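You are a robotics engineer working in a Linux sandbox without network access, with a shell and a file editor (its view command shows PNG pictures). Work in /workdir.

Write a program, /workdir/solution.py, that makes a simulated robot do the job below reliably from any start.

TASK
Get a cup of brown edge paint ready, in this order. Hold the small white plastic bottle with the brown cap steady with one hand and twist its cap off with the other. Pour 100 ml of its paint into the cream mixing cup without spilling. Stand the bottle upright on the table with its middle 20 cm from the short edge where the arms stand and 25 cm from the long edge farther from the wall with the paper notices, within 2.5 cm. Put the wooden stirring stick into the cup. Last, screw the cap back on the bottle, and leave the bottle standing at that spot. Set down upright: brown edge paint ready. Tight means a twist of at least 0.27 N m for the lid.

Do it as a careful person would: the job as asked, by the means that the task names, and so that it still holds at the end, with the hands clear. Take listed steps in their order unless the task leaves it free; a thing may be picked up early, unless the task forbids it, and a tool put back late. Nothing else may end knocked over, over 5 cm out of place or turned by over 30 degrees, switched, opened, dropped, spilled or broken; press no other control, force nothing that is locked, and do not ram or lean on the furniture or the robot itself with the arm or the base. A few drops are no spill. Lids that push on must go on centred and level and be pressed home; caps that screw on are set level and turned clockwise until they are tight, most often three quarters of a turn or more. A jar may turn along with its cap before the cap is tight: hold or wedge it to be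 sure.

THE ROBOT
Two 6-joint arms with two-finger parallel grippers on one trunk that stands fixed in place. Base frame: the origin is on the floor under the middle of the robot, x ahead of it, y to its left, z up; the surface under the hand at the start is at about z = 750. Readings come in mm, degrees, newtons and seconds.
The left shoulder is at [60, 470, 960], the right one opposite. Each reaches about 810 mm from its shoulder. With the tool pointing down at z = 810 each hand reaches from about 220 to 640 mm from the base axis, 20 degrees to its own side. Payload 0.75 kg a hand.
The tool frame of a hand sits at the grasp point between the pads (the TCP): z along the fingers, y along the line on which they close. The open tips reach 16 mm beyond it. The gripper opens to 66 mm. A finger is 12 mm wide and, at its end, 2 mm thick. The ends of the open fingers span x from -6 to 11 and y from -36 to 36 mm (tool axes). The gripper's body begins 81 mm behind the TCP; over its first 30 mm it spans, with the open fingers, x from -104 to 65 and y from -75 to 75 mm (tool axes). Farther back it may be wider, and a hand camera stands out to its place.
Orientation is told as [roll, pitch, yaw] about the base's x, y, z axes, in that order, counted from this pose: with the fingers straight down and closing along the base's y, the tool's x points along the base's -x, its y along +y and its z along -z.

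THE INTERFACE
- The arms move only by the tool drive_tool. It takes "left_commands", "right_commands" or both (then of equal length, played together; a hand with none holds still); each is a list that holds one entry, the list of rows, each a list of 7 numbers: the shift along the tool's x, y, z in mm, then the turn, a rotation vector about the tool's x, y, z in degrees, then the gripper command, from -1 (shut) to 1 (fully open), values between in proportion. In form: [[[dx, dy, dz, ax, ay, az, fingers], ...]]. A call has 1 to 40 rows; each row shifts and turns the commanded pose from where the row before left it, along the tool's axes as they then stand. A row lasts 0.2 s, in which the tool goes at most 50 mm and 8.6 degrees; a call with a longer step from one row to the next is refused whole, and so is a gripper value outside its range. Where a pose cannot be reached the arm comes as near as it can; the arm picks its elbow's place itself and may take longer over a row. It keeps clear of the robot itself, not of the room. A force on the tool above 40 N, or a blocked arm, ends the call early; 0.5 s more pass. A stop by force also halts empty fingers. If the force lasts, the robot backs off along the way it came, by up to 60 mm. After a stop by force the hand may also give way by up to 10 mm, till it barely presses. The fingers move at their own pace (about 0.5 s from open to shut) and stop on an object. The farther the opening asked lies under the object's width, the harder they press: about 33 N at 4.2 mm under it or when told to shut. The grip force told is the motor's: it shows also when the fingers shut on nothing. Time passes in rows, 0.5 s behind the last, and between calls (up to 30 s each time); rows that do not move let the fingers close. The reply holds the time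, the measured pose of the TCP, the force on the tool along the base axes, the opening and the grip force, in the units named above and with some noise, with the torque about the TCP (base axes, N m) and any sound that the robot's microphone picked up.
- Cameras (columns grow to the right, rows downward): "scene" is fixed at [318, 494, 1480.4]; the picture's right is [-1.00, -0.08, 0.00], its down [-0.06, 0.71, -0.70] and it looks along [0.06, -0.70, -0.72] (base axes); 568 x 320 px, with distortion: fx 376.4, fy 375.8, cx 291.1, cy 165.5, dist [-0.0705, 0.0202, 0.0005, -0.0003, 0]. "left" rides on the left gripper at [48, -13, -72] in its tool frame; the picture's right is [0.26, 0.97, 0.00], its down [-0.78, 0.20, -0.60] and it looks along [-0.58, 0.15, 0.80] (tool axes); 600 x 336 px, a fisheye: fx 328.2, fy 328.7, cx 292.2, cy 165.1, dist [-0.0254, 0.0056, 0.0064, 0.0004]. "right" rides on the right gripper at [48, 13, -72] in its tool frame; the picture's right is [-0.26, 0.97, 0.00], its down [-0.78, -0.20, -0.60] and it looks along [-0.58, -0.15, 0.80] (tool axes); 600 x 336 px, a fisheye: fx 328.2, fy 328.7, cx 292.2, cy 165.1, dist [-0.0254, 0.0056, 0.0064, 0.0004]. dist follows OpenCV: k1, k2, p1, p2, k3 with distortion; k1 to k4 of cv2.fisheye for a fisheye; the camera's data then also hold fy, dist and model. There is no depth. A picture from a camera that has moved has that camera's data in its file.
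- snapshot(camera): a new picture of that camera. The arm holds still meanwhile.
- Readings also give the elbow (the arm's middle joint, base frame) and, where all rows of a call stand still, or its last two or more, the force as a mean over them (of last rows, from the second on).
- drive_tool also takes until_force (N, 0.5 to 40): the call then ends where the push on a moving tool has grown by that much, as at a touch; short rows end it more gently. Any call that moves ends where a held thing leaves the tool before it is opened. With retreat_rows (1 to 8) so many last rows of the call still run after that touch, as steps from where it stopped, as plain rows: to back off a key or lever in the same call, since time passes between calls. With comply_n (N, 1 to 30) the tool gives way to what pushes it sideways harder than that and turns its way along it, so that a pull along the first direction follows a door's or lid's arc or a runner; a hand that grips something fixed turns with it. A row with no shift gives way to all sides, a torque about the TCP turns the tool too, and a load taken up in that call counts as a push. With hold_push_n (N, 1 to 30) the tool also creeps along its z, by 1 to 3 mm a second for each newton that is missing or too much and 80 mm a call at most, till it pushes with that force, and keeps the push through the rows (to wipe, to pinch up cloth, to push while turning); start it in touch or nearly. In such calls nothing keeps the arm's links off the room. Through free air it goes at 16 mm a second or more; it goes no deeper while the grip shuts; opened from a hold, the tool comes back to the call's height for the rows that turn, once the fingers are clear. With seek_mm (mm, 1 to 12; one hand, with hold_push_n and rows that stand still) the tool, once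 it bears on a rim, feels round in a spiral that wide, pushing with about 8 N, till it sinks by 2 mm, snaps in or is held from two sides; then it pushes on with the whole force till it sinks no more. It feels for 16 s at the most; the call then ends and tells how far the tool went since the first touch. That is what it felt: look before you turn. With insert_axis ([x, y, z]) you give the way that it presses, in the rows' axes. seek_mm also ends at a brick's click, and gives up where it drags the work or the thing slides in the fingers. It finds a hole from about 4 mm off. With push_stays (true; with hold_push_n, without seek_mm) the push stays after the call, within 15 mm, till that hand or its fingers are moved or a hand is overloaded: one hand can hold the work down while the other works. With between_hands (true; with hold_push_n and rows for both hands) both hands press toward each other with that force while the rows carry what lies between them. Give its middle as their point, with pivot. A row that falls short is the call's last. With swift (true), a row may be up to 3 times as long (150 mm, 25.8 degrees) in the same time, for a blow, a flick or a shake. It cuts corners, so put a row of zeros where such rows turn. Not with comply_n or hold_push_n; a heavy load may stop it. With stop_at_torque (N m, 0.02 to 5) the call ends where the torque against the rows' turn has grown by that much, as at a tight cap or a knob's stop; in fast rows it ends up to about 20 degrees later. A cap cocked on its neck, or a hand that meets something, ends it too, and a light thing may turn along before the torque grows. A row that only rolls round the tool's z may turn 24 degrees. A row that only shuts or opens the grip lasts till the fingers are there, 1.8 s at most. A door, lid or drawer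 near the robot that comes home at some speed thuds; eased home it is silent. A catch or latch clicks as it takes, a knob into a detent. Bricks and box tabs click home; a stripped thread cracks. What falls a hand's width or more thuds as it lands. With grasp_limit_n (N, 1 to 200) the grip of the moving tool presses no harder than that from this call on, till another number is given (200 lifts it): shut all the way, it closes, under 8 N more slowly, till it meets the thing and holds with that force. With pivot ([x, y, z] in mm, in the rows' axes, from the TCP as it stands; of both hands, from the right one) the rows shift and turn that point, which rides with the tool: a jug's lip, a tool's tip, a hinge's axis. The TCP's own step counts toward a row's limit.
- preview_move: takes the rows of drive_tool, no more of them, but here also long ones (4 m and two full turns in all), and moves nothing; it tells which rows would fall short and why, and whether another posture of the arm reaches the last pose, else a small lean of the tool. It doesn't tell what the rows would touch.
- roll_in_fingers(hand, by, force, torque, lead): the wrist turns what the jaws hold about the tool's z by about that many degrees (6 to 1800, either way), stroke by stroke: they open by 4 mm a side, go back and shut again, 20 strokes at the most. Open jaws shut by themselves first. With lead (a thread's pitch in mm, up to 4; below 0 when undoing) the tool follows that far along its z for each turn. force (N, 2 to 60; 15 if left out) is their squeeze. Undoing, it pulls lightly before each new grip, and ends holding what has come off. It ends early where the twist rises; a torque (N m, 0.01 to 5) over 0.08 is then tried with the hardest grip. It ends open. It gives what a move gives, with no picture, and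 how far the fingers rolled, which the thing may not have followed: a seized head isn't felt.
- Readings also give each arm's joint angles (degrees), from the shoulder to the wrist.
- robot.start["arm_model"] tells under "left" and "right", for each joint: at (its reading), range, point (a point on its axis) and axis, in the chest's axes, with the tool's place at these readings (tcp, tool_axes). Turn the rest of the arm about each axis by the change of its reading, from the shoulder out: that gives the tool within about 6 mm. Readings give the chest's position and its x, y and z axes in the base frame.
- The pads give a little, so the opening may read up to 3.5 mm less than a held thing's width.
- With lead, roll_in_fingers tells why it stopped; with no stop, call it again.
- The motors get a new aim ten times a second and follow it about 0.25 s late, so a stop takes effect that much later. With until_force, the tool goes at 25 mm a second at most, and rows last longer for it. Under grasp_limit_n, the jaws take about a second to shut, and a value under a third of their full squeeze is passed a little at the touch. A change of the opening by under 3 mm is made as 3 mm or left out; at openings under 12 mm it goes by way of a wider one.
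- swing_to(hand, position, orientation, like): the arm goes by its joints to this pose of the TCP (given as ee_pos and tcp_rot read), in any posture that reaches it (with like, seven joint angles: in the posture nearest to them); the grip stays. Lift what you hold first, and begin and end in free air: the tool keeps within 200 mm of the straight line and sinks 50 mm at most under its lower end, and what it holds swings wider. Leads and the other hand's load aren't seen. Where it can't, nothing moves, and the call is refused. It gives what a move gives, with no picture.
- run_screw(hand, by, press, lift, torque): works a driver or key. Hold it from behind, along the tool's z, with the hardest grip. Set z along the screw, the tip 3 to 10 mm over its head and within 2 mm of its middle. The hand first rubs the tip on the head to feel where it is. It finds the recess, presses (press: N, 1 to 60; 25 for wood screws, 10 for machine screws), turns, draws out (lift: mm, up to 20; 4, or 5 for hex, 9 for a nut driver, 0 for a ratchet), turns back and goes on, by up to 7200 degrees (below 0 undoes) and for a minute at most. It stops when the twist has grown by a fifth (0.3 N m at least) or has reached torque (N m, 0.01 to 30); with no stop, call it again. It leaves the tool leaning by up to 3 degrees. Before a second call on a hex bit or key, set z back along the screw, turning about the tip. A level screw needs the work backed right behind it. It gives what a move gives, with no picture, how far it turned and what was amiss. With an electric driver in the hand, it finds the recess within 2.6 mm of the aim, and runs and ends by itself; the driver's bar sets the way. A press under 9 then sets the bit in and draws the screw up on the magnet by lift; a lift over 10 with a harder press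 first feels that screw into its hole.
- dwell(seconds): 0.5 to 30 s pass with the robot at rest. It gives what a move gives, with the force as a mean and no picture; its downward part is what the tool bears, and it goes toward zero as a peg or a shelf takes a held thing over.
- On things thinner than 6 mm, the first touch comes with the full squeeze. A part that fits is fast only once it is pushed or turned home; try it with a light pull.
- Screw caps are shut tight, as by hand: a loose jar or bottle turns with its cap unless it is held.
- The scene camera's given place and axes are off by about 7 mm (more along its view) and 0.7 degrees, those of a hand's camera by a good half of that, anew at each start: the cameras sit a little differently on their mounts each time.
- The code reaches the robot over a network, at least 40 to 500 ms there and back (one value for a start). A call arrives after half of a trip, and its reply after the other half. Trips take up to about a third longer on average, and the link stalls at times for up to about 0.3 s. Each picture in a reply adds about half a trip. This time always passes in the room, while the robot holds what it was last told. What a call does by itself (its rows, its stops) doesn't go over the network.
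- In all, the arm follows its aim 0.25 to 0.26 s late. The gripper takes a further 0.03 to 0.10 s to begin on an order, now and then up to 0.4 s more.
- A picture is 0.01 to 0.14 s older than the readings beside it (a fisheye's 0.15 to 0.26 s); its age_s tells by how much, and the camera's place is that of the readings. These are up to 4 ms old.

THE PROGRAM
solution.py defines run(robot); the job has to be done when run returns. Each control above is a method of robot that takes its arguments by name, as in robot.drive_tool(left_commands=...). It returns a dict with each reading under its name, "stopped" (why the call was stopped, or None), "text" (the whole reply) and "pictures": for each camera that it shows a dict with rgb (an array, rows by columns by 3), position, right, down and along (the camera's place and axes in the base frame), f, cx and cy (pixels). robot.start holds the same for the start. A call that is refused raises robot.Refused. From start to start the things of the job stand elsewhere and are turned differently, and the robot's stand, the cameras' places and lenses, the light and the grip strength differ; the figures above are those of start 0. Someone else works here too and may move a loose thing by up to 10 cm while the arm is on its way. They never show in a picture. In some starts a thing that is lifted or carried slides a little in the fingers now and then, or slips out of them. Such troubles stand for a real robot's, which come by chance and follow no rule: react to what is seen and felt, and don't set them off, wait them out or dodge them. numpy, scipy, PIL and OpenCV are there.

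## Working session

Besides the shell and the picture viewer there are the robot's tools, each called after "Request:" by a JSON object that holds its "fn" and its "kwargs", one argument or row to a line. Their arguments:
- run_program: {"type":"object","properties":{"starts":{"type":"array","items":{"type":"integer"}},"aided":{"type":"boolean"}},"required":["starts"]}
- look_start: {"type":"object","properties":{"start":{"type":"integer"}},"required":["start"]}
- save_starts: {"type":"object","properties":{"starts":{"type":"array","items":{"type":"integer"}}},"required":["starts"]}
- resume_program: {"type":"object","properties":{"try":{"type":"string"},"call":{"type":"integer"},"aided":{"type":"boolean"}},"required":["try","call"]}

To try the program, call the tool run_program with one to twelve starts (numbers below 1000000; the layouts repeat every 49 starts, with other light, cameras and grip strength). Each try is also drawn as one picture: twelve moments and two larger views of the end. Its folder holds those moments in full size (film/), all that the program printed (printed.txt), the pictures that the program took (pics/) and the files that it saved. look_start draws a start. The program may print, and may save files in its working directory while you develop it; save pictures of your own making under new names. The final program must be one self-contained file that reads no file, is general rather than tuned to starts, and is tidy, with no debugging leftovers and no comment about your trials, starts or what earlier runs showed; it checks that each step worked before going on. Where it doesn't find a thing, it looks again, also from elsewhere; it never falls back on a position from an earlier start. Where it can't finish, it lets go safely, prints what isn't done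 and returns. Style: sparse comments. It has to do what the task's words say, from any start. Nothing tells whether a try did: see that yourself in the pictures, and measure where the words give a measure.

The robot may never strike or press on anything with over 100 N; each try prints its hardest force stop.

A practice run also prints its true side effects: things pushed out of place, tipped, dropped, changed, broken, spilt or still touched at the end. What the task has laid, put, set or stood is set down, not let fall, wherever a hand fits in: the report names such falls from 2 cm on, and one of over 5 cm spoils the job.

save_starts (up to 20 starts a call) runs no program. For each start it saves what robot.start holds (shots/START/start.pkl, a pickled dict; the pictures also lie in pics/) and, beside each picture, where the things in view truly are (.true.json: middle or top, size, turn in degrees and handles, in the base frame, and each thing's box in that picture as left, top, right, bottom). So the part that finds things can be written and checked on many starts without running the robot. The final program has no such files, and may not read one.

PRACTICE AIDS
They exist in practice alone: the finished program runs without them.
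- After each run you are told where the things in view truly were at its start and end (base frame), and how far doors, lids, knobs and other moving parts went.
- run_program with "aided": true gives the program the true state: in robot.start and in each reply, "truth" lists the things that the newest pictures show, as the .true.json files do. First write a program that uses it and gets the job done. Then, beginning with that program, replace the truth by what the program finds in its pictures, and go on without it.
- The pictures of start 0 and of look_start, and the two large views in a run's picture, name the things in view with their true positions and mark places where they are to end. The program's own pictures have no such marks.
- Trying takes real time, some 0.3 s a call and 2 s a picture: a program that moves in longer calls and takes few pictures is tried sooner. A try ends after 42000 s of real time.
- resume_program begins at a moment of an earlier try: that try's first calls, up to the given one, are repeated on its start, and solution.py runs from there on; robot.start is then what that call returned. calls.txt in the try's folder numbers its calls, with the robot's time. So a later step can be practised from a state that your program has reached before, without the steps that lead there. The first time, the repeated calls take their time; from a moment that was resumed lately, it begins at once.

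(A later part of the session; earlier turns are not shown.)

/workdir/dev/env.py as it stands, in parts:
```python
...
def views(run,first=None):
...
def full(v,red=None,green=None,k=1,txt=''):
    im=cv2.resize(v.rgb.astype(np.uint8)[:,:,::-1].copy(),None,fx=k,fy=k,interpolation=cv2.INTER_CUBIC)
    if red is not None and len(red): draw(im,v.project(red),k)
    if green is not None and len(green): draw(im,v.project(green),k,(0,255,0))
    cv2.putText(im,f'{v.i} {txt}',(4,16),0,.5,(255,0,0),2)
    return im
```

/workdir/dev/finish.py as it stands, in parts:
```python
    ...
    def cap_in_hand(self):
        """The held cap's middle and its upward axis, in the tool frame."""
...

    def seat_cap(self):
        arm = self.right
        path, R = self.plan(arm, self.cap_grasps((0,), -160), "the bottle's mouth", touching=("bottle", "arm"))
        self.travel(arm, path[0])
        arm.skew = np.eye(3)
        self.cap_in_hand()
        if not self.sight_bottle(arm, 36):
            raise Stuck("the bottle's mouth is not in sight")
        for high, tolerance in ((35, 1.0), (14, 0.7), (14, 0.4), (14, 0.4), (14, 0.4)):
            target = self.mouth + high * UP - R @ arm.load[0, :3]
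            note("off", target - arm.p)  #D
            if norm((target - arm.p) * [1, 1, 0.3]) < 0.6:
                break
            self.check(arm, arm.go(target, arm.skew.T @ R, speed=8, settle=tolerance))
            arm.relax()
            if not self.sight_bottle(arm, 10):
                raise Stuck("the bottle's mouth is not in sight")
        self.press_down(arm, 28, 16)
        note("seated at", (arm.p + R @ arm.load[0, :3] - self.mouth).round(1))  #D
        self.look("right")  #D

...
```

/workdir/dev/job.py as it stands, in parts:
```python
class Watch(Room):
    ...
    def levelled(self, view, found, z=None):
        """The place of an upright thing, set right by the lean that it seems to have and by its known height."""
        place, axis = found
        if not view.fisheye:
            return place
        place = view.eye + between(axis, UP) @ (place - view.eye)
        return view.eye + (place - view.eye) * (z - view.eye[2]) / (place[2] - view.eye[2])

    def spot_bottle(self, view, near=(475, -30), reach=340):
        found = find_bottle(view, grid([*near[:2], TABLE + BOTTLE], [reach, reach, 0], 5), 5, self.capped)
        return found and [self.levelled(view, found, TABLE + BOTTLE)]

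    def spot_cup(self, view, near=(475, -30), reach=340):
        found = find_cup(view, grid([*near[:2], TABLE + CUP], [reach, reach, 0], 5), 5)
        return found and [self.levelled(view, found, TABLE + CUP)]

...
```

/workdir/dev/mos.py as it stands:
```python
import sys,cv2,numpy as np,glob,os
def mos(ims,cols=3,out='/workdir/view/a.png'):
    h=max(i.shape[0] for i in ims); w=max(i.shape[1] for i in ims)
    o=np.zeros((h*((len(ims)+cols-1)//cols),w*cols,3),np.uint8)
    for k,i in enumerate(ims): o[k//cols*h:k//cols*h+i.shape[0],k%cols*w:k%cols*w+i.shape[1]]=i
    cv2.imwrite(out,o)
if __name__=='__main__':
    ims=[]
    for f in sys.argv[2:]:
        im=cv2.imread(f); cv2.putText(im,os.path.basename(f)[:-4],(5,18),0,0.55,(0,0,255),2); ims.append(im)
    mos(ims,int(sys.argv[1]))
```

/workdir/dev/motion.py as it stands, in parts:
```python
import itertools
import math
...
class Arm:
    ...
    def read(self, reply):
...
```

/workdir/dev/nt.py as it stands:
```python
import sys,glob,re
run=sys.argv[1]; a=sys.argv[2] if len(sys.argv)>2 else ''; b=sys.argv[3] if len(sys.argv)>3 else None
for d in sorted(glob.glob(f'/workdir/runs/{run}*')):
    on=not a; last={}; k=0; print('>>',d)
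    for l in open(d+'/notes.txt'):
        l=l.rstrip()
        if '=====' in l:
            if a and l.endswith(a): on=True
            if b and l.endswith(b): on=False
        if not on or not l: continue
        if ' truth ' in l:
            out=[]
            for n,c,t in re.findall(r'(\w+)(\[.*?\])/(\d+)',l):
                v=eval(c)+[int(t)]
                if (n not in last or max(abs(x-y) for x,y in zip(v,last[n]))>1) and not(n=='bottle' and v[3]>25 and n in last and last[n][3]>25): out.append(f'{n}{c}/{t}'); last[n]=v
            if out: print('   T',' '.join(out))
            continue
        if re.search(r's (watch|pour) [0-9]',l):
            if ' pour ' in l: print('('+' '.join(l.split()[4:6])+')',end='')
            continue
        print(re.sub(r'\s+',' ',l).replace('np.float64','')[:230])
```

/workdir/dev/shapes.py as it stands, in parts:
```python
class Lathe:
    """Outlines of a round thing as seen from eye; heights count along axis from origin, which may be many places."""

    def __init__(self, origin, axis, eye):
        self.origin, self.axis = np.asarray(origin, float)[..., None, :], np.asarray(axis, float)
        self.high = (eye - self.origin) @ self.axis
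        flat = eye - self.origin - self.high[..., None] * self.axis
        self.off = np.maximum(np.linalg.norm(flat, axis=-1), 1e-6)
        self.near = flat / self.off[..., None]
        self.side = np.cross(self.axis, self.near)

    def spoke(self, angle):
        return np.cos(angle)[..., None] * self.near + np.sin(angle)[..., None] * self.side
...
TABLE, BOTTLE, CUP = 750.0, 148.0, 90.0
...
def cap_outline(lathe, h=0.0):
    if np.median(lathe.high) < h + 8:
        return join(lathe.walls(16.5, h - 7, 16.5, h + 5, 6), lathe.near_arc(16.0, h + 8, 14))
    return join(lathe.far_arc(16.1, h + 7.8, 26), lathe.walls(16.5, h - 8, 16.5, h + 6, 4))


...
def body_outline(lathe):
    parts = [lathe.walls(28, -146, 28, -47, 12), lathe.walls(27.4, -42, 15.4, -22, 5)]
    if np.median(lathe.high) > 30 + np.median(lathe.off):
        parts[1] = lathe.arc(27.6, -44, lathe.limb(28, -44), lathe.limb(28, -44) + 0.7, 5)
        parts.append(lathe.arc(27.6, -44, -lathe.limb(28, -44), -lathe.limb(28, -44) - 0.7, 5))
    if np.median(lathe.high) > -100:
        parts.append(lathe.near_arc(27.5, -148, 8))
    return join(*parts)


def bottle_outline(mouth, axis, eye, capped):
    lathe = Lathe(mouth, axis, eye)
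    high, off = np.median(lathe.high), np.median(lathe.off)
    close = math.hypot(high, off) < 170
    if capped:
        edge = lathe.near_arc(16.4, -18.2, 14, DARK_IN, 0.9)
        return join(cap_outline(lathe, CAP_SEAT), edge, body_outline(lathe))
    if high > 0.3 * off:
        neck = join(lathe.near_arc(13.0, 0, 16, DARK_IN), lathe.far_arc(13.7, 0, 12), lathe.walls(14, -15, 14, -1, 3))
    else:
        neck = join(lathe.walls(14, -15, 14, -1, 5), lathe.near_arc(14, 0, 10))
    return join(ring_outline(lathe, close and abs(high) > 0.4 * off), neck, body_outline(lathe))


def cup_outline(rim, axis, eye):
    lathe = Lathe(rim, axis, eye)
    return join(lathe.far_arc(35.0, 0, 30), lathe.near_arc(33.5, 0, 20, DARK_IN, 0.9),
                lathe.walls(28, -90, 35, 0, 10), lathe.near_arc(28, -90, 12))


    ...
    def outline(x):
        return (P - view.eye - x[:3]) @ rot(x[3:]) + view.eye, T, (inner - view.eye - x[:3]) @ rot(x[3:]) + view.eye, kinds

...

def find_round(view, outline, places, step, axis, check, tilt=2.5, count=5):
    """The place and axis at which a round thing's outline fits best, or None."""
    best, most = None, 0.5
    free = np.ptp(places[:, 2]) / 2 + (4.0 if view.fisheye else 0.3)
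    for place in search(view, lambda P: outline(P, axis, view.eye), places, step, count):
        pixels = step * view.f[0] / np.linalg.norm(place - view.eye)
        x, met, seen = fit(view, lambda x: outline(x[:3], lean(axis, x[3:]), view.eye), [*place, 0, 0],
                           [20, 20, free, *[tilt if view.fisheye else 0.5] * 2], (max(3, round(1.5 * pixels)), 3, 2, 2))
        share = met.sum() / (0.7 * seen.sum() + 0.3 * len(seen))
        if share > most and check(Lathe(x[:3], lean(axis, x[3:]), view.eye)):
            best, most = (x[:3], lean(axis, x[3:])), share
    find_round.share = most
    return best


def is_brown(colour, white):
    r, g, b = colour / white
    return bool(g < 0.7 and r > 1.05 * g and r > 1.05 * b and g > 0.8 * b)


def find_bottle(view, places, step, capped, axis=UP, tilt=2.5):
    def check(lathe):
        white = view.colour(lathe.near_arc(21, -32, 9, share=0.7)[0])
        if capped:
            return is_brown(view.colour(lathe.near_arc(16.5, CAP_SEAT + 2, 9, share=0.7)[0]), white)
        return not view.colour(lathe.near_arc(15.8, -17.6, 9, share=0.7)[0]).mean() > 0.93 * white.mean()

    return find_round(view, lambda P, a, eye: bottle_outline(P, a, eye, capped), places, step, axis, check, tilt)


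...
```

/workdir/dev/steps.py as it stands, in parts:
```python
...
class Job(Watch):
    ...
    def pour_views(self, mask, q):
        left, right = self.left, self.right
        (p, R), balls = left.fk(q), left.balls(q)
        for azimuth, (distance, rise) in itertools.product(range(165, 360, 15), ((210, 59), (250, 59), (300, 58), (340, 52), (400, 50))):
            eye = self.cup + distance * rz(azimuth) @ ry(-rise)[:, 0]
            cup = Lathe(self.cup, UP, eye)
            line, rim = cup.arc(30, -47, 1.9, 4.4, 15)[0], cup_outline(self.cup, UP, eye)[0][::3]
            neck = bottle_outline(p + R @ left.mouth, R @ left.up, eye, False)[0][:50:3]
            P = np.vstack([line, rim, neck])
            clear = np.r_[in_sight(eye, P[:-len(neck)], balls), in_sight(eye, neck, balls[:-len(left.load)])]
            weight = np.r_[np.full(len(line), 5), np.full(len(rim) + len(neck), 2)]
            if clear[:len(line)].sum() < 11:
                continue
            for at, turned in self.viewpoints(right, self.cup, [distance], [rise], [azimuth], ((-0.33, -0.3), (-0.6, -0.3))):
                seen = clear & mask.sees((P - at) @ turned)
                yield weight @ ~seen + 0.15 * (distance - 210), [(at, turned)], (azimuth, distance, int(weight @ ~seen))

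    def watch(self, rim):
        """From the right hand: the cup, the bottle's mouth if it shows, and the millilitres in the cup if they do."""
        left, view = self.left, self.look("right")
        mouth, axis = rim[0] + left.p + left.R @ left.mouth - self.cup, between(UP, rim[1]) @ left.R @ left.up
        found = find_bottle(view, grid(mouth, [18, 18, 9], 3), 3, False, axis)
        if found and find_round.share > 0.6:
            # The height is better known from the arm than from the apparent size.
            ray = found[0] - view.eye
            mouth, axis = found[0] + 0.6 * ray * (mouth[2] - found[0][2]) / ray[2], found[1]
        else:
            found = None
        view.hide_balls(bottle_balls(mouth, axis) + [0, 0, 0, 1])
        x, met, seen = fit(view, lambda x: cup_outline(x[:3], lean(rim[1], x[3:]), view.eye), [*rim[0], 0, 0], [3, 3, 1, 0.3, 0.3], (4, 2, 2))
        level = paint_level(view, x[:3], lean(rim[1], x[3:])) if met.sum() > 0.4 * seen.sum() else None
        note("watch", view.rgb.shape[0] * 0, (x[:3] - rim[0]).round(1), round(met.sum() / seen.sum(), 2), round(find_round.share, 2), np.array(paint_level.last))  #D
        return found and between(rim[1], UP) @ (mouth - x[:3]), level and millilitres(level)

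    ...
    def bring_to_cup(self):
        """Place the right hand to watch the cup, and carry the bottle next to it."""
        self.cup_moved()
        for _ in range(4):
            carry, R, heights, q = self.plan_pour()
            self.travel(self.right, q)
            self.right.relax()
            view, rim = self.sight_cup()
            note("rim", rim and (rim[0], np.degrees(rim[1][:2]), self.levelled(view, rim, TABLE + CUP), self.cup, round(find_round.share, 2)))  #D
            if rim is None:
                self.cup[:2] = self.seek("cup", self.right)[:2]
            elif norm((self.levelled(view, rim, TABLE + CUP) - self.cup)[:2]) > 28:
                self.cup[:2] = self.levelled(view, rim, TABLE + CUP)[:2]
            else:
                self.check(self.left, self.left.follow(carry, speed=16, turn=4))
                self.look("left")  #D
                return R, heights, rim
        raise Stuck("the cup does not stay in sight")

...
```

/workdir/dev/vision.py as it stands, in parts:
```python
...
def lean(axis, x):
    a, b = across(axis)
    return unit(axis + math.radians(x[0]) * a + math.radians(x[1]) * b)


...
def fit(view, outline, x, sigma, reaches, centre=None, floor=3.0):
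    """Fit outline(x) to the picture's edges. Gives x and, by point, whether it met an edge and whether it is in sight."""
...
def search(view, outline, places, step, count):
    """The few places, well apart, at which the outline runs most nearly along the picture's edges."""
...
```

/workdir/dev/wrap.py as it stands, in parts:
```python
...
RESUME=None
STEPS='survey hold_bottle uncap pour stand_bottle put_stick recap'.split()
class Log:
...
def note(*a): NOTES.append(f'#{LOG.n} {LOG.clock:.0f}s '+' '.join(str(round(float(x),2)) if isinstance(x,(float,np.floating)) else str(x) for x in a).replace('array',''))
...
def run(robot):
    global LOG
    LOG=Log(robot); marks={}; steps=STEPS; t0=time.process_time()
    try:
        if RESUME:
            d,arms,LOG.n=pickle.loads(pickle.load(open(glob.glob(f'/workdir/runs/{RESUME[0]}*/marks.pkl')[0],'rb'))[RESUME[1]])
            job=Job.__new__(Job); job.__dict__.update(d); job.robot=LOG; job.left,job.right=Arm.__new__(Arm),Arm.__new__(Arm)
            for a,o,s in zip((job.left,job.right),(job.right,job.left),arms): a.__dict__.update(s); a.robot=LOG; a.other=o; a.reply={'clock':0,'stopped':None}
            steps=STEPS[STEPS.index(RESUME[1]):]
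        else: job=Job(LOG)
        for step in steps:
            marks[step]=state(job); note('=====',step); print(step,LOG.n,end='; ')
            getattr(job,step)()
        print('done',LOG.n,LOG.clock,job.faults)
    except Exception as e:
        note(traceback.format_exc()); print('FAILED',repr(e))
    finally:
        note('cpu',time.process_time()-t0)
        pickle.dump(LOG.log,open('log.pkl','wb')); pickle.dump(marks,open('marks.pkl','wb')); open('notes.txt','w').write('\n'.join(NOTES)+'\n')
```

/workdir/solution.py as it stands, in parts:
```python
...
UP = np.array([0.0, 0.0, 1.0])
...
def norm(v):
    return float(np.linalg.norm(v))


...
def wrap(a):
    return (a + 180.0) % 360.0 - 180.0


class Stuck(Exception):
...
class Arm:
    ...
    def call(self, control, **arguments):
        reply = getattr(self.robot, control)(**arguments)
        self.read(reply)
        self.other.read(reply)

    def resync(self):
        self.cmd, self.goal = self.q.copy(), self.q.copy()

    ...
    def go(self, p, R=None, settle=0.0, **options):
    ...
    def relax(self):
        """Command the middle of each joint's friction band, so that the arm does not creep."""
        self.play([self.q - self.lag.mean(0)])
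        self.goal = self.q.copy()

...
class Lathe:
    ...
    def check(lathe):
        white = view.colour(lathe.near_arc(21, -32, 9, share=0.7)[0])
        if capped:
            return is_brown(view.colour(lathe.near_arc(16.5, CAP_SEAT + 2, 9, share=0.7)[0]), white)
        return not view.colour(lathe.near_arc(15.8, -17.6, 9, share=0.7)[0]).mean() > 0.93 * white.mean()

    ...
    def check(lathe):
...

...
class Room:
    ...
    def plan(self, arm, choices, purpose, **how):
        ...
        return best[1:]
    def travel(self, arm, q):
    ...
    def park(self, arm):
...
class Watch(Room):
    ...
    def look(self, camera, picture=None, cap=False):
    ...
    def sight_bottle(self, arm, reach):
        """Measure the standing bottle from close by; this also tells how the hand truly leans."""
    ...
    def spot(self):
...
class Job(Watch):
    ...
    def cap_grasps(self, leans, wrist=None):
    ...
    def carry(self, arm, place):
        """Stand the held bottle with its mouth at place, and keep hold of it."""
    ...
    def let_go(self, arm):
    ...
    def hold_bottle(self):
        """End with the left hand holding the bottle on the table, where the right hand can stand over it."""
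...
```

```bash
cd /workdir; python dev/nt.py 017 survey uncap; python dev/nt.py 017 pour
```

```text
>> /workdir/runs/017_start0
#0 0s ===== survey
   T bottle[400, -135, 824]/0 cup[480, -2, 795]/0 stick[256, 54, 752]/0 lid[400, -135, 893]/0
#1 0s seek bottle False [ 393.29 -135.79 898. ]
#2 0s seek cup False [473.13 -0.46 840.03]
#2 0s plan look 1 gap 50 [-48. 17. 84. -26. 88. -58.]
#4 3s corner [200.01 168.22 0.88 1.21] 40 40
#4 3s plan look 3 gap 50 [-65. 31. 85. 3. 91. 22.]
#6 8s corner [207.23 164.69 0.74 0.81] 40 36
#6 8s scene corner ((0.02867266350623887), ([190.23, 163.68, 750. ]), ([46.25, 87.27], dtype=float32))
#6 8s ===== hold_bottle
#6 8s plan the cap 1 gap 40 [45. 27. 83. 0. 70. 40.]
#8 10s sight right [ 398.82 -132.26 898. ] [-2.11 1.13] 0.97 tool [-6.09 0.27 71.71]
#9 10s bias [5.7 3. 0. ] True
#11 15s plan the bottle 14 gap 40 [-65. 58. 77. -27. -38. 19.]
#13 21s sight left [ 395.23 -144.5 895.8 ] [ 2.86 -1.75] 0.61 tool [-59.32 -9.87 84.49]
#20 27s sight left [ 390.28 -140.38 892.58] [ 4.55 -1.74] 0.64 tool [-54.67 -1.04 65.85]
#21 27s bias [-2.92 -4.34 0. ] True
#23 29s sight left [ 393.58 -143.11 896.48] [ 1.25 -0.6 ] 0.78 tool [-74.88 -0.06 41.21]
#27 33s sight left [ 394.06 -141.16 897.02] [ 0.51 -0.07] 0.73 tool [-75.36 1.36 10.87]
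#35 41s closed left 50.2
   T bottle[397, -136, 824]/0 lid[397, -135, 894]/0
>> /workdir/runs/017_start0
#71 83s ===== pour
   T bottle[397, -135, 824]/0 cup[480, -2, 795]/0 stick[256, 54, 752]/0 lid[399, -136, 951]/1
#72 83s pour way [90. 78. 65. 64. 64. 54. 52. 34. 27. 20. 16. 16.] 22 20 40 (315, 210, 12) [-57. 47. 98. -5. -54. -84.] [ 31. 41. 62. 32. 51. 102.]
   T lid[565, -79, 924]/40
#76 95s rim (([480.81, -1.88, 839.19]), ([-0.26, 0.58]), ([479.87, 0.11, 840. ]), ([470.2 , -4.79, 839.02]), (0.98))
   T bottle[401, -64, 854]/0
   T bottle[396, -70, 849]/30
#80 100s cup from lip [ 7.98 -5.86 -0.07]
#82 103s cup from lip [ 2.53 -0.48 1.89]
#84 104s cup from lip [ 0.84 -0.63 0.57]
(52 0.0)(55 0)(58 0)(61 0)(64 0)(67 0)(70 0)   T lid[565, -78, 926]/40
(72.6 0)(74.5 0)(76.3 0)(77.6 0)(78.9 0)(80.2 0)(81.3 0)(82.4 0)(83.5 1.4)(84.7 1.1)(85.8 10.3)(87.0 10.0)(88.2 20.8)(89.5 30.9)(90.8 38.3)(92.1 50.5)(93.7 63.1)(94.2 72.7)(94.5 79.1)(94.8 86.3)(95.1 87.7)(95.4 93.2)(95.7 94.0)(96.0 99.0)#149 145s poured [98.88923652744542, 98.93952467235142, 98.7416628525095]
#150 151s ===== stand_bottle
   T bottle[413, -75, 863]/1 lid[413, -409, 1056]/3
#152 156s plan carry the bottle 28 gap 17 [-70. 41. 110. -31. -56. 14.]
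   T bottle[400, -82, 841]/1
#156 161s down 21 [ 0.5 -1.6 -16.7]
   T bottle[402, -85, 824]/0 lid[411, -410, 1057]/3
#161 167s sight left [395.12 -92.51 896.9 ] [ 2.84 -0.89] 0.82 tool [-42.24 -1.23 76.24]
#161 167s spot [397.4 -87.88 898. ] [395.12 -92.51 896.9 ]
#161 167s ===== put_stick
#162 167s seek stick False [257.63 88.07 70.63]
#163 168s plan the stick 7 gap 40 [-43. 27. 123. -60. 32. 119.]
#165 175s stick True [254.16 66.56 69.63] [0.23 0.9 ]
#168 178s stick True [251.81 61.46 69.84] [0.28 0.49]
#170 182s down 12 [ 0.3 1.3 -12.1] [-6. 8. 7.]
#171 183s down 16 [ -0. -0.7 -14.8] [-3. 6. 6.]
#172 184s down 20 [ -0. -0.6 -16.6] [-9. 12. 14.]
#173 185s STOPPED drive_tool stopped in row 1 (left hand): the force on the tool passed its limit at 58 N (the readings are from after the stop); the commanded pose is now the measured one
#173 185s stick width 12.8
   T stick[245, 56, 821]/1 lid[410, -410, 1059]/3
#175 188s plan the cup 24 gap 21 [-55. 36. 87. 77. 22. 80.]
   T stick[488, -5, 951]/85
#182 198s cup under stick None 0.5
   T stick[489, -3, 829]/86
   T stick[496, -4, 819]/59
#200 218s ===== recap
#201 220s plan the bottle 26 gap 31 [-64. 53. 88. -24. -45. 15.]
#203 227s sight left [396.51 -92.08 894.04] [-0.8 0.85] 0.7 tool [-64.6 1.42 78.72]
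#209 231s sight left [398.02 -92.53 897.59] [-1.79 1.53] 0.73 tool [-62.03 1.03 72.7 ]
#214 235s sight left [396.88 -92.44 896.85] [ 2.22 -0.73] 0.75 tool [-68.27 0.86 37.12]
#221 241s sight left [395.91 -92.5 897.97] [1.04 0.46] 0.75 tool [-72.68 -0.71 12.16]
#229 250s closed left 49.9
   T bottle[399, -85, 824]/1
#230 250s plan the bottle's mouth 7 gap 40 [ 48. 33. 71. 0. 75. -160.]
   T lid[395, -99, 960]/2
#232 258s cap in hand [ 0.66 -0.74 5.16 -0.06 0.54] 34 45
#233 258s sight right [397.26 -80.9 895.66] [-3.48 0.68] 0.83 tool [ 11.67 -10.04 68.86]
#233 258s off [ 1.02 13.54 -28.88]
   T lid[397, -85, 931]/1
#237 262s sight right [399.03 -80.18 898.62] [-2.21 1.1 ] 0.87 tool [ 1.25 0.13 37.41]
#237 262s off [ 1.5 -0.24 -18.22]
   T lid[399, -85, 913]/0
#245 269s sight right [398.44 -80.73 897.23] [-2.72 0.49] 0.8 tool [-0.28 -1.27 20.96]
#245 269s off [-1.09 -0.09 -1.81]
   T lid[397, -87, 910]/0
#253 275s sight right [398.74 -80.64 897.37] [-2.24 0.95] 0.78 tool [ 1.97 -1.45 17.43]
#253 275s off [0.8 1.19 1.73]
   T lid[399, -85, 911]/0
#261 281s sight right [398.72 -80.65 897.68] [-2.17 0.79] 0.8 tool [-0.16 -0.72 17.82]
#261 281s off [-0.71 -0.41 1.34]
   T lid[399, -85, 915]/0
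#269 287s sight right [398.9 -80.26 897.43] [-2.24 0.9 ] 0.77 tool [ 0.46 -0.96 22.28]
#270 289s down 16 [ 0.3 0.3 -8.8] [ 7. 8. 20.]
#270 289s seated at [0.5 0. 8.3]
   T lid[399, -85, 906]/1
#272 321s STOPPED roll_in_fingers the arm has no room for the strokes
#272 321s clock: 320.9
left_ee_pos: [396.8, -93.4, 828.1]
left_tcp_rot: [-5.5, -81.0, -42.0]
left_ft_force: [0.4, -0.5, 0.4]
left_torque: [-0.09, 0.01, -0.16]
left_grip_width: 49.9
left_gripper_force: 32.1
left_joint angles: [64.0, 53.1, 0.0, 87.8, 23.7, -44.0, -14.0]
left_elbow: [180.9, 222.0, 1092.1]
right_ee_pos: [398.2, -81.8, 900.3]
right_tcp_rot: [2.1, -0.9, -114.4]
right_ft_force: [-3.1, -3.9, 0.6]
right_torque: [0.31, -0.07, 0.27]
right_grip_width: 32.6
right_gripper_force: 12.7
right_joint angles: [49.8, 35.8, 0.0, 67.4, -2.4, 77.0, 164.7]
right_elbow: [204.1, -298.9, 1169.1]
chest position: [0.1, -0.1, 960.0]
chest axes: [[1.0, 0.0, 0.0], [0.0, 1.0, 0.0], [0.0, 0.0, 1.0]]
stops so far: 1, the hardest at 58 N
fingers rolled: 271.0
strokes: 4
stopped: the arm has no room for the strokes
   T lid[399, -84, 895]/0
   T lid[398, -85, 893]/0
#281 333s sight left [388. -90.32 894.38] [ 5.03 -2.04] 0.6 tool [-48.15 -2.51 70.93]
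#282 340s cpu 12.46
```

View /workdir/runs/017_start0/film.png

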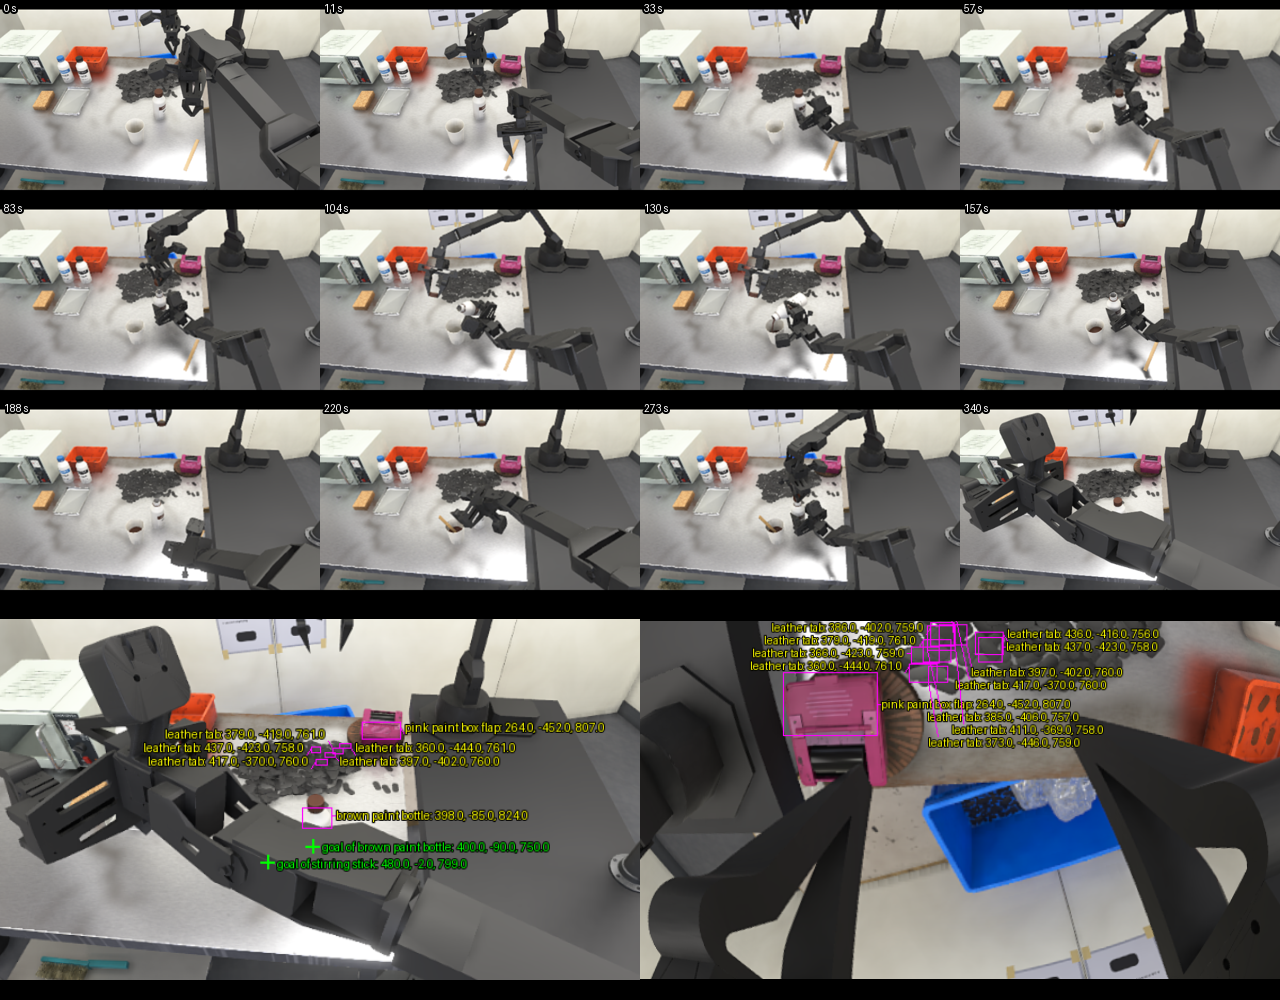

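```bash
cd /workdir; cat > /tmp/a.py <<'E'
PARTS=['motion','body','vision','shapes']; exec(open('/workdir/dev/env.py').read())
V=views('017'); print([i for i in V if i>160]); 
mos([full(V[i]) for i in (4,6,165,168,182,[i for i in V if i>182][0],269,271)],2)
E
python /tmp/a.py
```

```text
Traceback (most recent call last):
  File "/tmp/a.py", line 1, in <module>
    PARTS=['motion','body','vision','shapes']; exec(open('/workdir/dev/env.py').read())
                                               ~~~~^^^^^^^^^^^^^^^^^^^^^^^^^^^^^^^^^^^^
  File "<string>", line 4, in <module>
  File "/workdir/dev/lib.py", line 2, in <module>
    from scipy.spatial.transform import Rotation as Rot
  File "scipy/spatial/_ckdtree.pyx", line 11, in init scipy.spatial._ckdtree
  File "/workdir/dev/nt.py", line 2, in <module>
    run=sys.argv[1]; a=sys.argv[2] if len(sys.argv)>2 else ''; b=sys.argv[3] if len(sys.argv)>3 else None
        ~~~~~~~~^^^
IndexError: list index out of range
```

View /workdir/view/a.png

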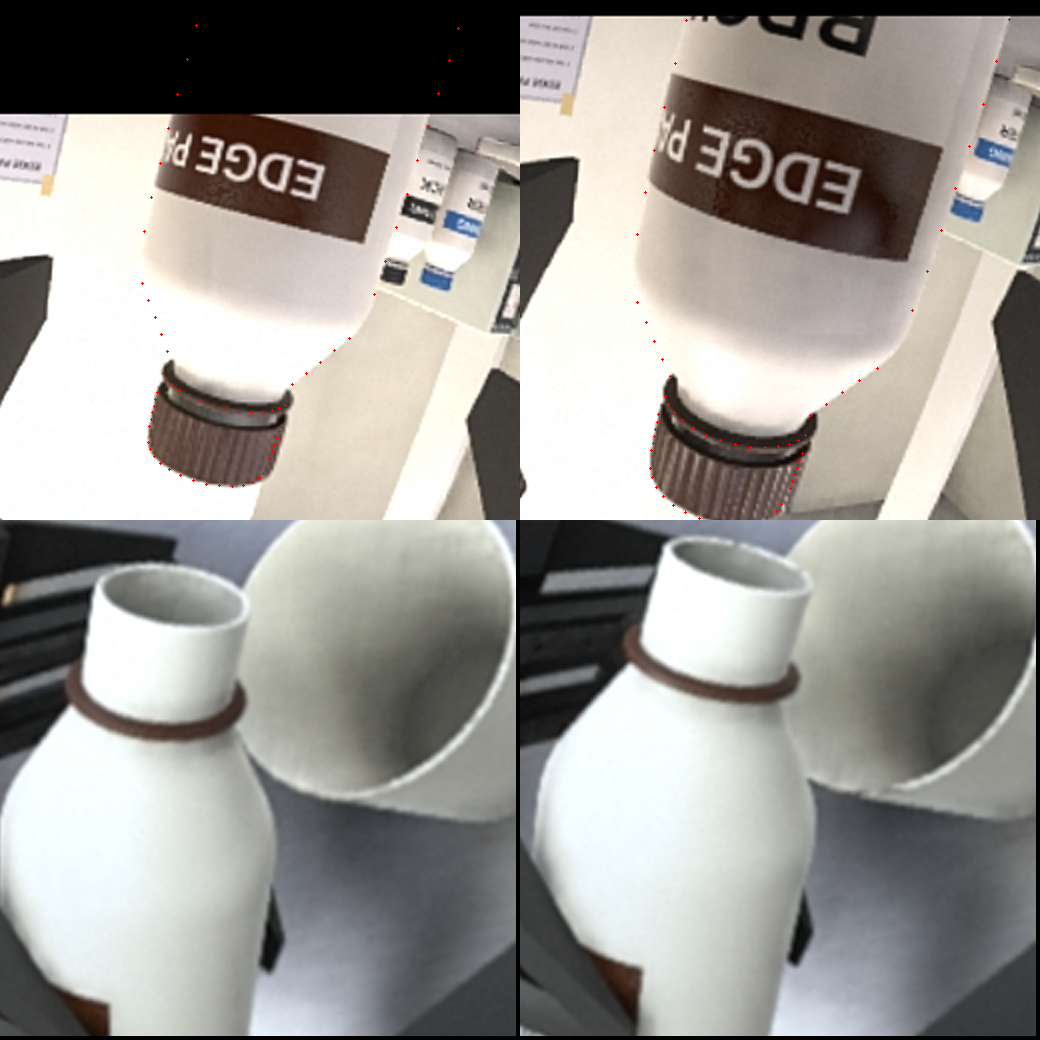

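```bash
cd /workdir; mv dev/nt.py dev/notes.py; python /tmp/a.py 2>&1 | tail -3
```

```text
[161, 162, 165, 168, 175, 182, 183, 194, 200, 203, 204, 209, 214, 221, 230, 232, 233, 237, 245, 253, 261, 269, 271, 273, 281]
```

View /workdir/view/a.png

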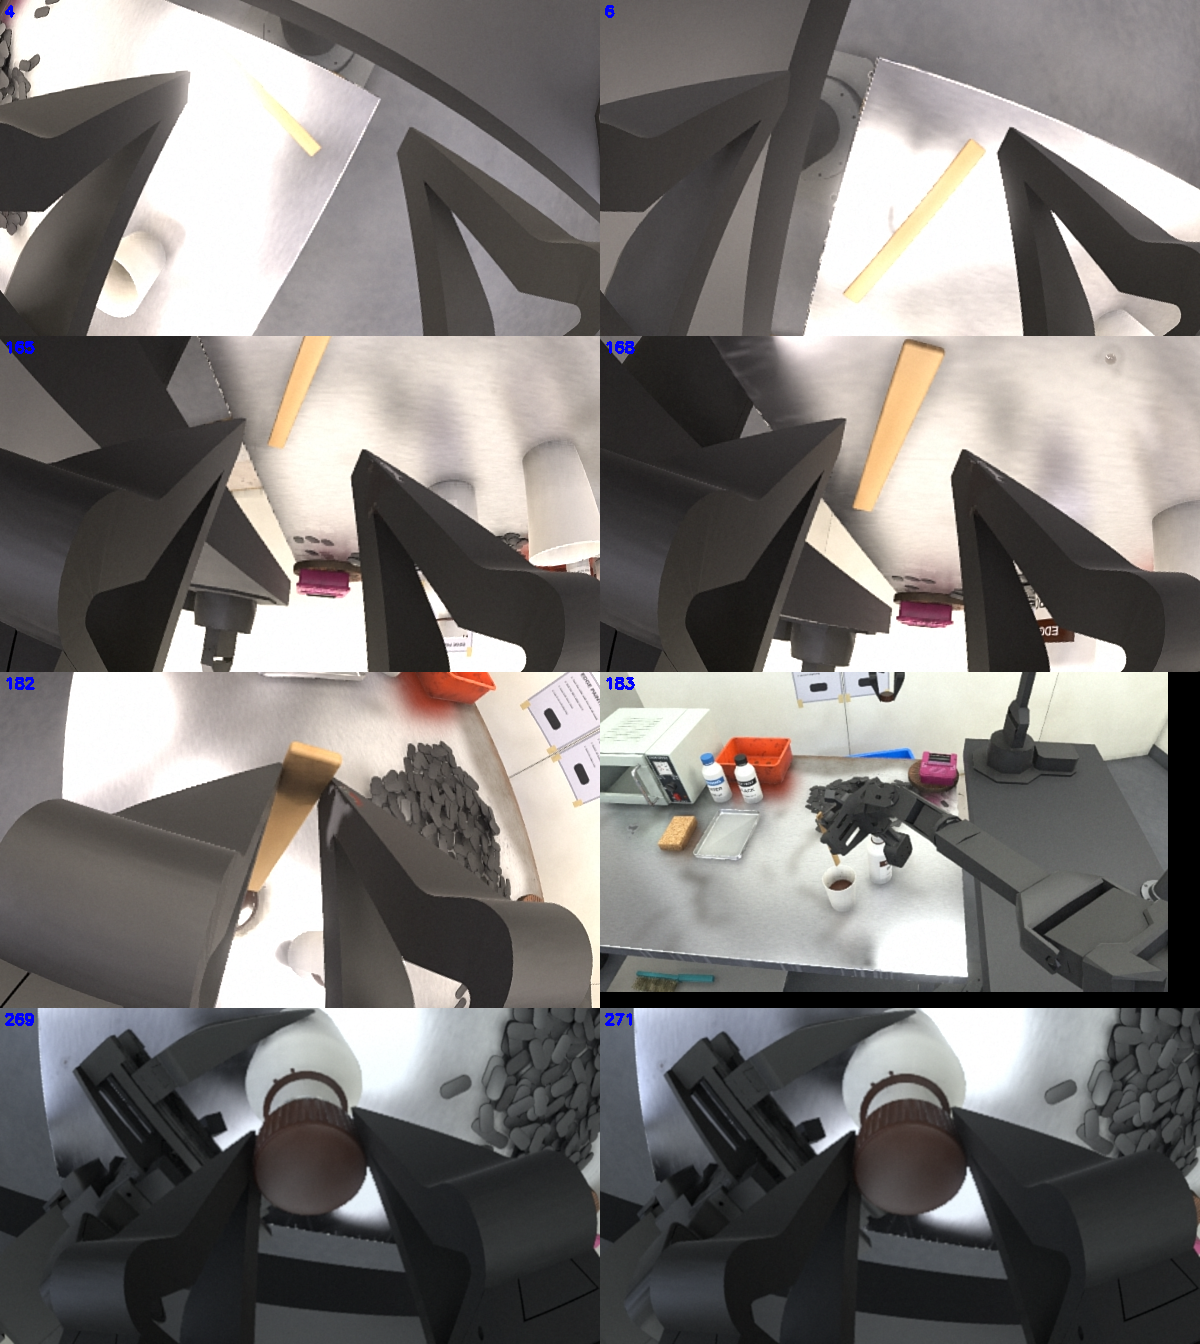

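```bash
cd /workdir; python - <<'E'
def sub(f,a,b,n=1):
    s=open(f).read(); assert a in s,(f,a); open(f,'w').write(s.replace(a,b) if n==0 else s.replace(a,b,n))
W='dev/wrap.py'
sub(W,"stand_bottle put_stick recap'","stand_bottle take_stick dip_stick regrip align_cap seat_cap tighten leave'")
sub(W,"STEPS.index(RESUME[1])","STEPS.index(RESUME[-1])")
F='dev/finish.py'
s=open(F).read(); s=s[:s.index('    def seat_cap')]+'''    def regrip(self):
        self.hold_bottle()

    def align_cap(self):
        arm = self.right
        path, R = self.plan(arm, self.cap_grasps((0,), -160), "the bottle's mouth", touching=("bottle", "arm"))
        self.travel(arm, path[0])
        arm.skew = np.eye(3)
        self.cap_in_hand()
        if not self.sight_bottle(arm, 36):
            raise Stuck("the bottle's mouth is not in sight")
        for high, tolerance in ((35, 1.5), (13, 1.0), (13, 0.7), (13, 0.7)):
            target = self.mouth + high * UP - R @ arm.load[0, :3]
            note("off", target - arm.p)  #D
            if norm((target - arm.p) * [1, 1, 0.4]) < 1.4:
                break
            self.check(arm, arm.go(target, arm.skew.T @ R, speed=8, settle=tolerance))
            arm.relax()
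            if not self.sight_bottle(arm, 10):
                raise Stuck("the bottle's mouth is not in sight")

    def seat_cap(self):
        arm = self.right
        arm.call("drive_tool", right_commands=[[[0, 0, 0, 0, 0, 0, -1]] * 5], hold_push_n=12, seek_mm=4)
        note(arm.reply["text"][-500:])  #D
        arm.resync()
        note("seated at", (arm.p + arm.R @ arm.load[0, :3] - self.mouth).round(1))  #D
        self.look("right")  #D

    def tighten(self):
        arm = self.right
        for k in range(16):
            arm.call("drive_tool", right_commands=[[[0, 0, 0.055, 0, 0, 5, -1]] * 4], stop_at_torque=0.3)
            note(arm.q[5], arm.p, arm.reply["right_torque"], arm.force, self.left.reply["left_torque"], arm.reply.get("sound"))  #D
            if k%2: self.look("right")  #D
            arm.resync()
            if arm.reply["stopped"]:
                break

    def leave(self):
        self.capped = True
        self.let_go(self.right)
        self.park(self.right)
        if norm((self.mouth - self.spot())[:2]) > 12:
            self.carry(self.left, self.spot())
        self.let_go(self.left)
        self.sight_bottle(self.left, 30)
        self.park(self.left)
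'''
open(F,'w').write(s)
E
cat > dev/build.sh <<'E'
cd /workdir; cat dev/{motion,body,vision,shapes,plan,job,steps,finish,wrap}.py > solution.py
[ -n "$1" ] && sed -i "s/^RESUME=None/RESUME=('$1','$2','${3:-$2}')/" solution.py
python -c "import ast;ast.parse(open('solution.py').read())"
E
sed -i "s/^STEPS=\(.*\) leave'/STEPS=\1'/" dev/wrap.py; bash dev/build.sh 017 recap regrip; grep -n "^STEPS\|^RESUME" solution.py; sed -n 198,203p runs/017*/calls.txt
```

```text
1525:RESUME=('017','recap','regrip')
1526:STEPS='survey hold_bottle uncap pour stand_bottle take_stick dip_stick regrip align_cap seat_cap tighten'.split()
198 215.9 s drive_tool
199 217.9 s drive_tool
200 218.1 s snapshot
201 219.5 s drive_tool
202 226.7 s drive_tool
203 226.8 s snapshot
```

Request:
{"fn": "resume_program", "kwargs": {
  "try": "017_start0",
  "call": 200,
  "aided": true
}}

```text
start 0: the program ran to its end; ended at 236 s after 14 calls; force stops 1, the hardest at 58 N; side effects: brown bottle/cap is still touched; picture: runs/018_start0/film.png
truly, at the start (base frame, mm): brown paint bottle middle [400.0, -135.0, 824.0], turned -90.0 degrees; mixing cup middle [480.0, -2.0, 795.0], turned -35.0 degrees; steel table top [830.0, -220.0, 750.0], turned -90.0 degrees; stirring stick middle [256.0, 54.0, 752.0], turned 70.0 degrees; lid middle [400.0, -135.0, 893.0], turned -90.0 degrees; leather tab middle [382.0, -270.0, 754.0], turned 33.0 degrees; leather tab middle [419.0, -258.0, 758.0], turned 1.0 degrees; leather tab middle [370.0, -275.0, 752.0], turned 75.0 degrees; leather tab middle [339.0, -272.0, 751.0], turned -40.0 degrees; leather tab middle [347.0, -286.0, 753.0], turned -79.0 degrees; leather tab middle [409.0, -277.0, 757.0], turned 5.0 degrees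; leather tab middle [378.0, -317.0, 761.0], turned 74.0 degrees; leather tab middle [399.0, -224.0, 751.0], turned -45.0 degrees; leather tab middle [416.0, -268.0, 756.0], turned -33.0 degrees; leather tab middle [408.0, -299.0, 758.0], turned -36.0 degrees; leather tab middle [365.0, -298.0, 751.0], turned -96.0 degrees
truly, at the end (base frame, mm): brown paint bottle middle [402.0, -85.0, 824.0], turned -88.0 degrees; mixing cup middle [480.0, -2.0, 795.0], turned -35.0 degrees; steel table top [830.0, -220.0, 750.0], turned -90.0 degrees; stirring stick middle [496.0, -4.0, 819.0], turned -4.0 degrees; lid middle [410.0, -410.0, 1059.0], turned -56.0 degrees; leather tab middle [399.0, -224.0, 751.0], turned -45.0 degrees; leather tab middle [426.0, -253.0, 753.0], turned 3.0 degrees; leather tab middle [419.0, -258.0, 758.0], turned 1.0 degrees; leather tab middle [382.0, -270.0, 754.0], turned 33.0 degrees; leather tab middle [416.0, -268.0, 756.0], turned -33.0 degrees; leather tab middle [370.0, -275.0, 752.0], turned 75.0 degrees; leather tab middle [408.0, -271.0, 752.0], turned 15.0 degrees; leather tab middle [339.0, -272.0, 751.0], turned -40.0 degrees; leather tab middle [462.0, -256.0, 752.0], turned 7.0 degrees; leather tab middle [461.0, -260.0, 756.0], turned 33.0 degrees; leather tab middle [416.0, -274.0, 754.0], turned 3.0 degrees
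truly, parts that move: pink paint box flap turns from 0 (shut) to 115 (open) degrees: -0 at the start, -0 to -0 on the way, -0 at the end
regrip 200; FAILED ValueError('operands could not be broadcast together with shapes (102,2) (110,2) ')
```

```bash
cd /workdir; cat > dev/ed.py <<'E'
def sub(f,a,b,n=1):
    f=f if '/' in f else f'/workdir/dev/{f}.py'
    s=open(f).read(); assert a in s,(f,a); open(f,'w').write(s.replace(a,b) if n==0 else s.replace(a,b,n))
def cut(f,a,b,new=''):
    f=f'/workdir/dev/{f}.py'; s=open(f).read(); i=s.index(a); j=s.index(b,i) if b else len(s); open(f,'w').write(s[:i]+new+s[j:])
E
cd dev; python - <<'E'
from ed import *
sub('shapes','def __init__(self, origin, axis, eye):','def __init__(self, origin, axis, eye, sight=None):')
sub('shapes','''        self.side = np.cross(self.axis, self.near)
''','''        self.side = np.cross(self.axis, self.near)
        self.sight = sight or (np.median(self.high), np.median(self.off))
''')
sub('shapes','np.median(lathe.high) > 30 + np.median(lathe.off)','lathe.sight[0] > 30 + lathe.sight[1]')
sub('shapes','''def bottle_outline(mouth, axis, eye, capped):
    lathe = Lathe(mouth, axis, eye)
    high, off = np.median(lathe.high), np.median(lathe.off)
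''','''def bottle_outline(lathe, capped):
    high, off = lathe.sight
''')
sub('shapes','np.median(lathe.high)','lathe.sight[0]',0)
sub('shapes','''def cup_outline(rim, axis, eye):
    lathe = Lathe(rim, axis, eye)
''','''def cup_outline(lathe):
''')
cut('shapes','def find_round','def is_brown','''Sighting = collections.namedtuple("Sighting", "place axis share")


def find_round(view, outline, places, step, axis, check):
    """Where a round thing's outline fits best, with the share of it that meets edges, or None."""
    best = None
    sigma = [20, 20, np.ptp(places[:, 2]) / 2 + (4.0 if view.fisheye else 0.3), *[2.5 if view.fisheye else 0.5] * 2]
    for place in search(view, lambda P: outline(Lathe(P, axis, view.eye)), places, step, 5):
        pixels, sight = step * view.f[0] / norm(place - view.eye), Lathe(place, axis, view.eye).sight
        x, met, seen = fit(view, lambda x: outline(Lathe(x[:3], lean(axis, x[3:]), view.eye, sight)), [*place, 0, 0],
                           sigma, (max(3, round(1.5 * pixels)), 3, 2, 2))
        found = Sighting(x[:3], lean(axis, x[3:]), met.sum() / (0.7 * seen.sum() + 0.3 * len(seen)))
        if found.share > (best.share if best else 0.5) and check(Lathe(found.place, found.axis, view.eye)):
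            best = found
    return best


''')
sub('shapes','capped, axis=UP, tilt=2.5):','capped, axis=UP):')
sub('shapes','lambda P, a, eye: bottle_outline(P, a, eye, capped), places, step, axis, check, tilt)','lambda lathe: bottle_outline(lathe, capped), places, step, axis, check)')
sub('motion','import itertools','import collections\nimport itertools')
sub('job','''        place, axis = found
''','''        place, axis, _ = found
''')
sub('job','return found and [self.levelled(view, found, TABLE + BOTTLE)]','return found and found._replace(place=self.levelled(view, found, TABLE + BOTTLE))')
sub('job','return found and [self.levelled(view, found, TABLE + CUP)]','return found and found._replace(place=self.levelled(view, found, TABLE + CUP))')
sub('job','find_round.share','found.share',0)
sub('steps','cup_outline(self.cup, UP, eye)','cup_outline(cup)')
sub('steps','bottle_outline(p + R @ left.mouth, R @ left.up, eye, False)','bottle_outline(Lathe(p + R @ left.mouth, R @ left.up, eye), False)')
sub('steps','if found and find_round.share > 0.6','if found and found.share > 0.6')
sub('steps','cup_outline(x[:3], lean(rim[1], x[3:]), view.eye)','cup_outline(Lathe(x[:3], lean(rim[1], x[3:]), view.eye))')
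sub('steps','round(find_round.share, 2), np.array(paint','found and found.share, np.array(paint')
sub('steps','round(find_round.share, 2)))','rim.share))')
sub('finish',', round(find_round.share, 2))',')')
sub('finish','find_round.share','found.share')
E
cd ..; grep -n "find_round\.\|_outline(" dev/{job,steps,finish}.py | cut -c1-170; bash dev/build.sh 017 recap regrip
```

```text
dev/job.py:122:                view = self.peer(self.left, poses, corner_outline([*corner[:2], heading, heading])[0])
dev/steps.py:42:            good &= np.all([away(point) > 45 for point in stick_outline(self.stick)[0]], 0)
dev/steps.py:253:            line, rim = cup.arc(30, -47, 1.9, 4.4, 15)[0], cup_outline(cup)[0][::3]
dev/steps.py:254:            neck = bottle_outline(Lathe(p + R @ left.mouth, R @ left.up, eye), False)[0][:50:3]
dev/steps.py:276:        x, met, seen = fit(view, lambda x: cup_outline(Lathe(x[:3], lean(rim[1], x[3:]), view.eye)), [*rim[0], 0, 0], [3, 3, 1, 0.3, 0.3], (4, 2, 2))
dev/finish.py:119:            return join(cap_outline(lathe), lathe.near_arc(16.4, -8, 26, DARK_IN, 0.8))
```

Request:
{"fn": "resume_program", "kwargs": {
  "try": "017_start0",
  "call": 200,
  "aided": true
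}}

```text
start 0: the program ran to its end; ended at 308 s after 64 calls; force stops 0; side effects: brown bottle is still touched; brown bottle/cap is still touched; picture: runs/019_start0/film.png
truly, at the start (base frame, mm): brown paint bottle middle [400.0, -135.0, 824.0], turned -90.0 degrees; mixing cup middle [480.0, -2.0, 795.0], turned -35.0 degrees; steel table top [830.0, -220.0, 750.0], turned -90.0 degrees; stirring stick middle [256.0, 54.0, 752.0], turned 70.0 degrees; lid middle [400.0, -135.0, 893.0], turned -90.0 degrees; leather tab middle [382.0, -270.0, 754.0], turned 33.0 degrees; leather tab middle [419.0, -258.0, 758.0], turned 1.0 degrees; leather tab middle [370.0, -275.0, 752.0], turned 75.0 degrees; leather tab middle [339.0, -272.0, 751.0], turned -40.0 degrees; leather tab middle [347.0, -286.0, 753.0], turned -79.0 degrees; leather tab middle [409.0, -277.0, 757.0], turned 5.0 degrees; leather tab middle [378.0, -317.0, 761.0], turned 74.0 degrees; leather tab middle [399.0, -224.0, 751.0], turned -45.0 degrees; leather tab middle [416.0, -268.0, 756.0], turned -33.0 degrees; leather tab middle [408.0, -299.0, 758.0], turned -36.0 degrees; leather tab middle [365.0, -298.0, 751.0], turned -96.0 degrees
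truly, at the end (base frame, mm): brown paint bottle middle [400.0, -81.0, 824.0], turned -98.0 degrees; mixing cup middle [480.0, -2.0, 795.0], turned -35.0 degrees; steel table top [830.0, -220.0, 750.0], turned -90.0 degrees; stirring stick middle [496.0, -4.0, 819.0], turned -4.0 degrees; lid middle [400.0, -82.0, 894.0], turned -49.0 degrees; leather tab middle [399.0, -224.0, 751.0], turned -45.0 degrees; leather tab middle [426.0, -253.0, 753.0], turned 3.0 degrees; leather tab middle [419.0, -258.0, 758.0], turned 1.0 degrees; leather tab middle [462.0, -256.0, 752.0], turned 7.0 degrees; leather tab middle [416.0, -268.0, 756.0], turned -33.0 degrees; leather tab middle [435.0, -264.0, 751.0], turned -13.0 degrees; leather tab middle [461.0, -260.0, 756.0], turned 33.0 degrees; leather tab middle [472.0, -260.0, 758.0], turned -68.0 degrees; leather tab middle [382.0, -270.0, 754.0], turned 33.0 degrees; leather tab middle [445.0, -270.0, 758.0], turned -39.0 degrees; leather tab middle [408.0, -271.0, 752.0], turned 15.0 degrees
truly, parts that move: pink paint box flap turns from 0 (shut) to 115 (open) degrees: -0 at the start, -0 to -0 on the way, -0 at the end
regrip 200; align_cap 225; seat_cap 238; tighten 240; done 264 308.1 []
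```

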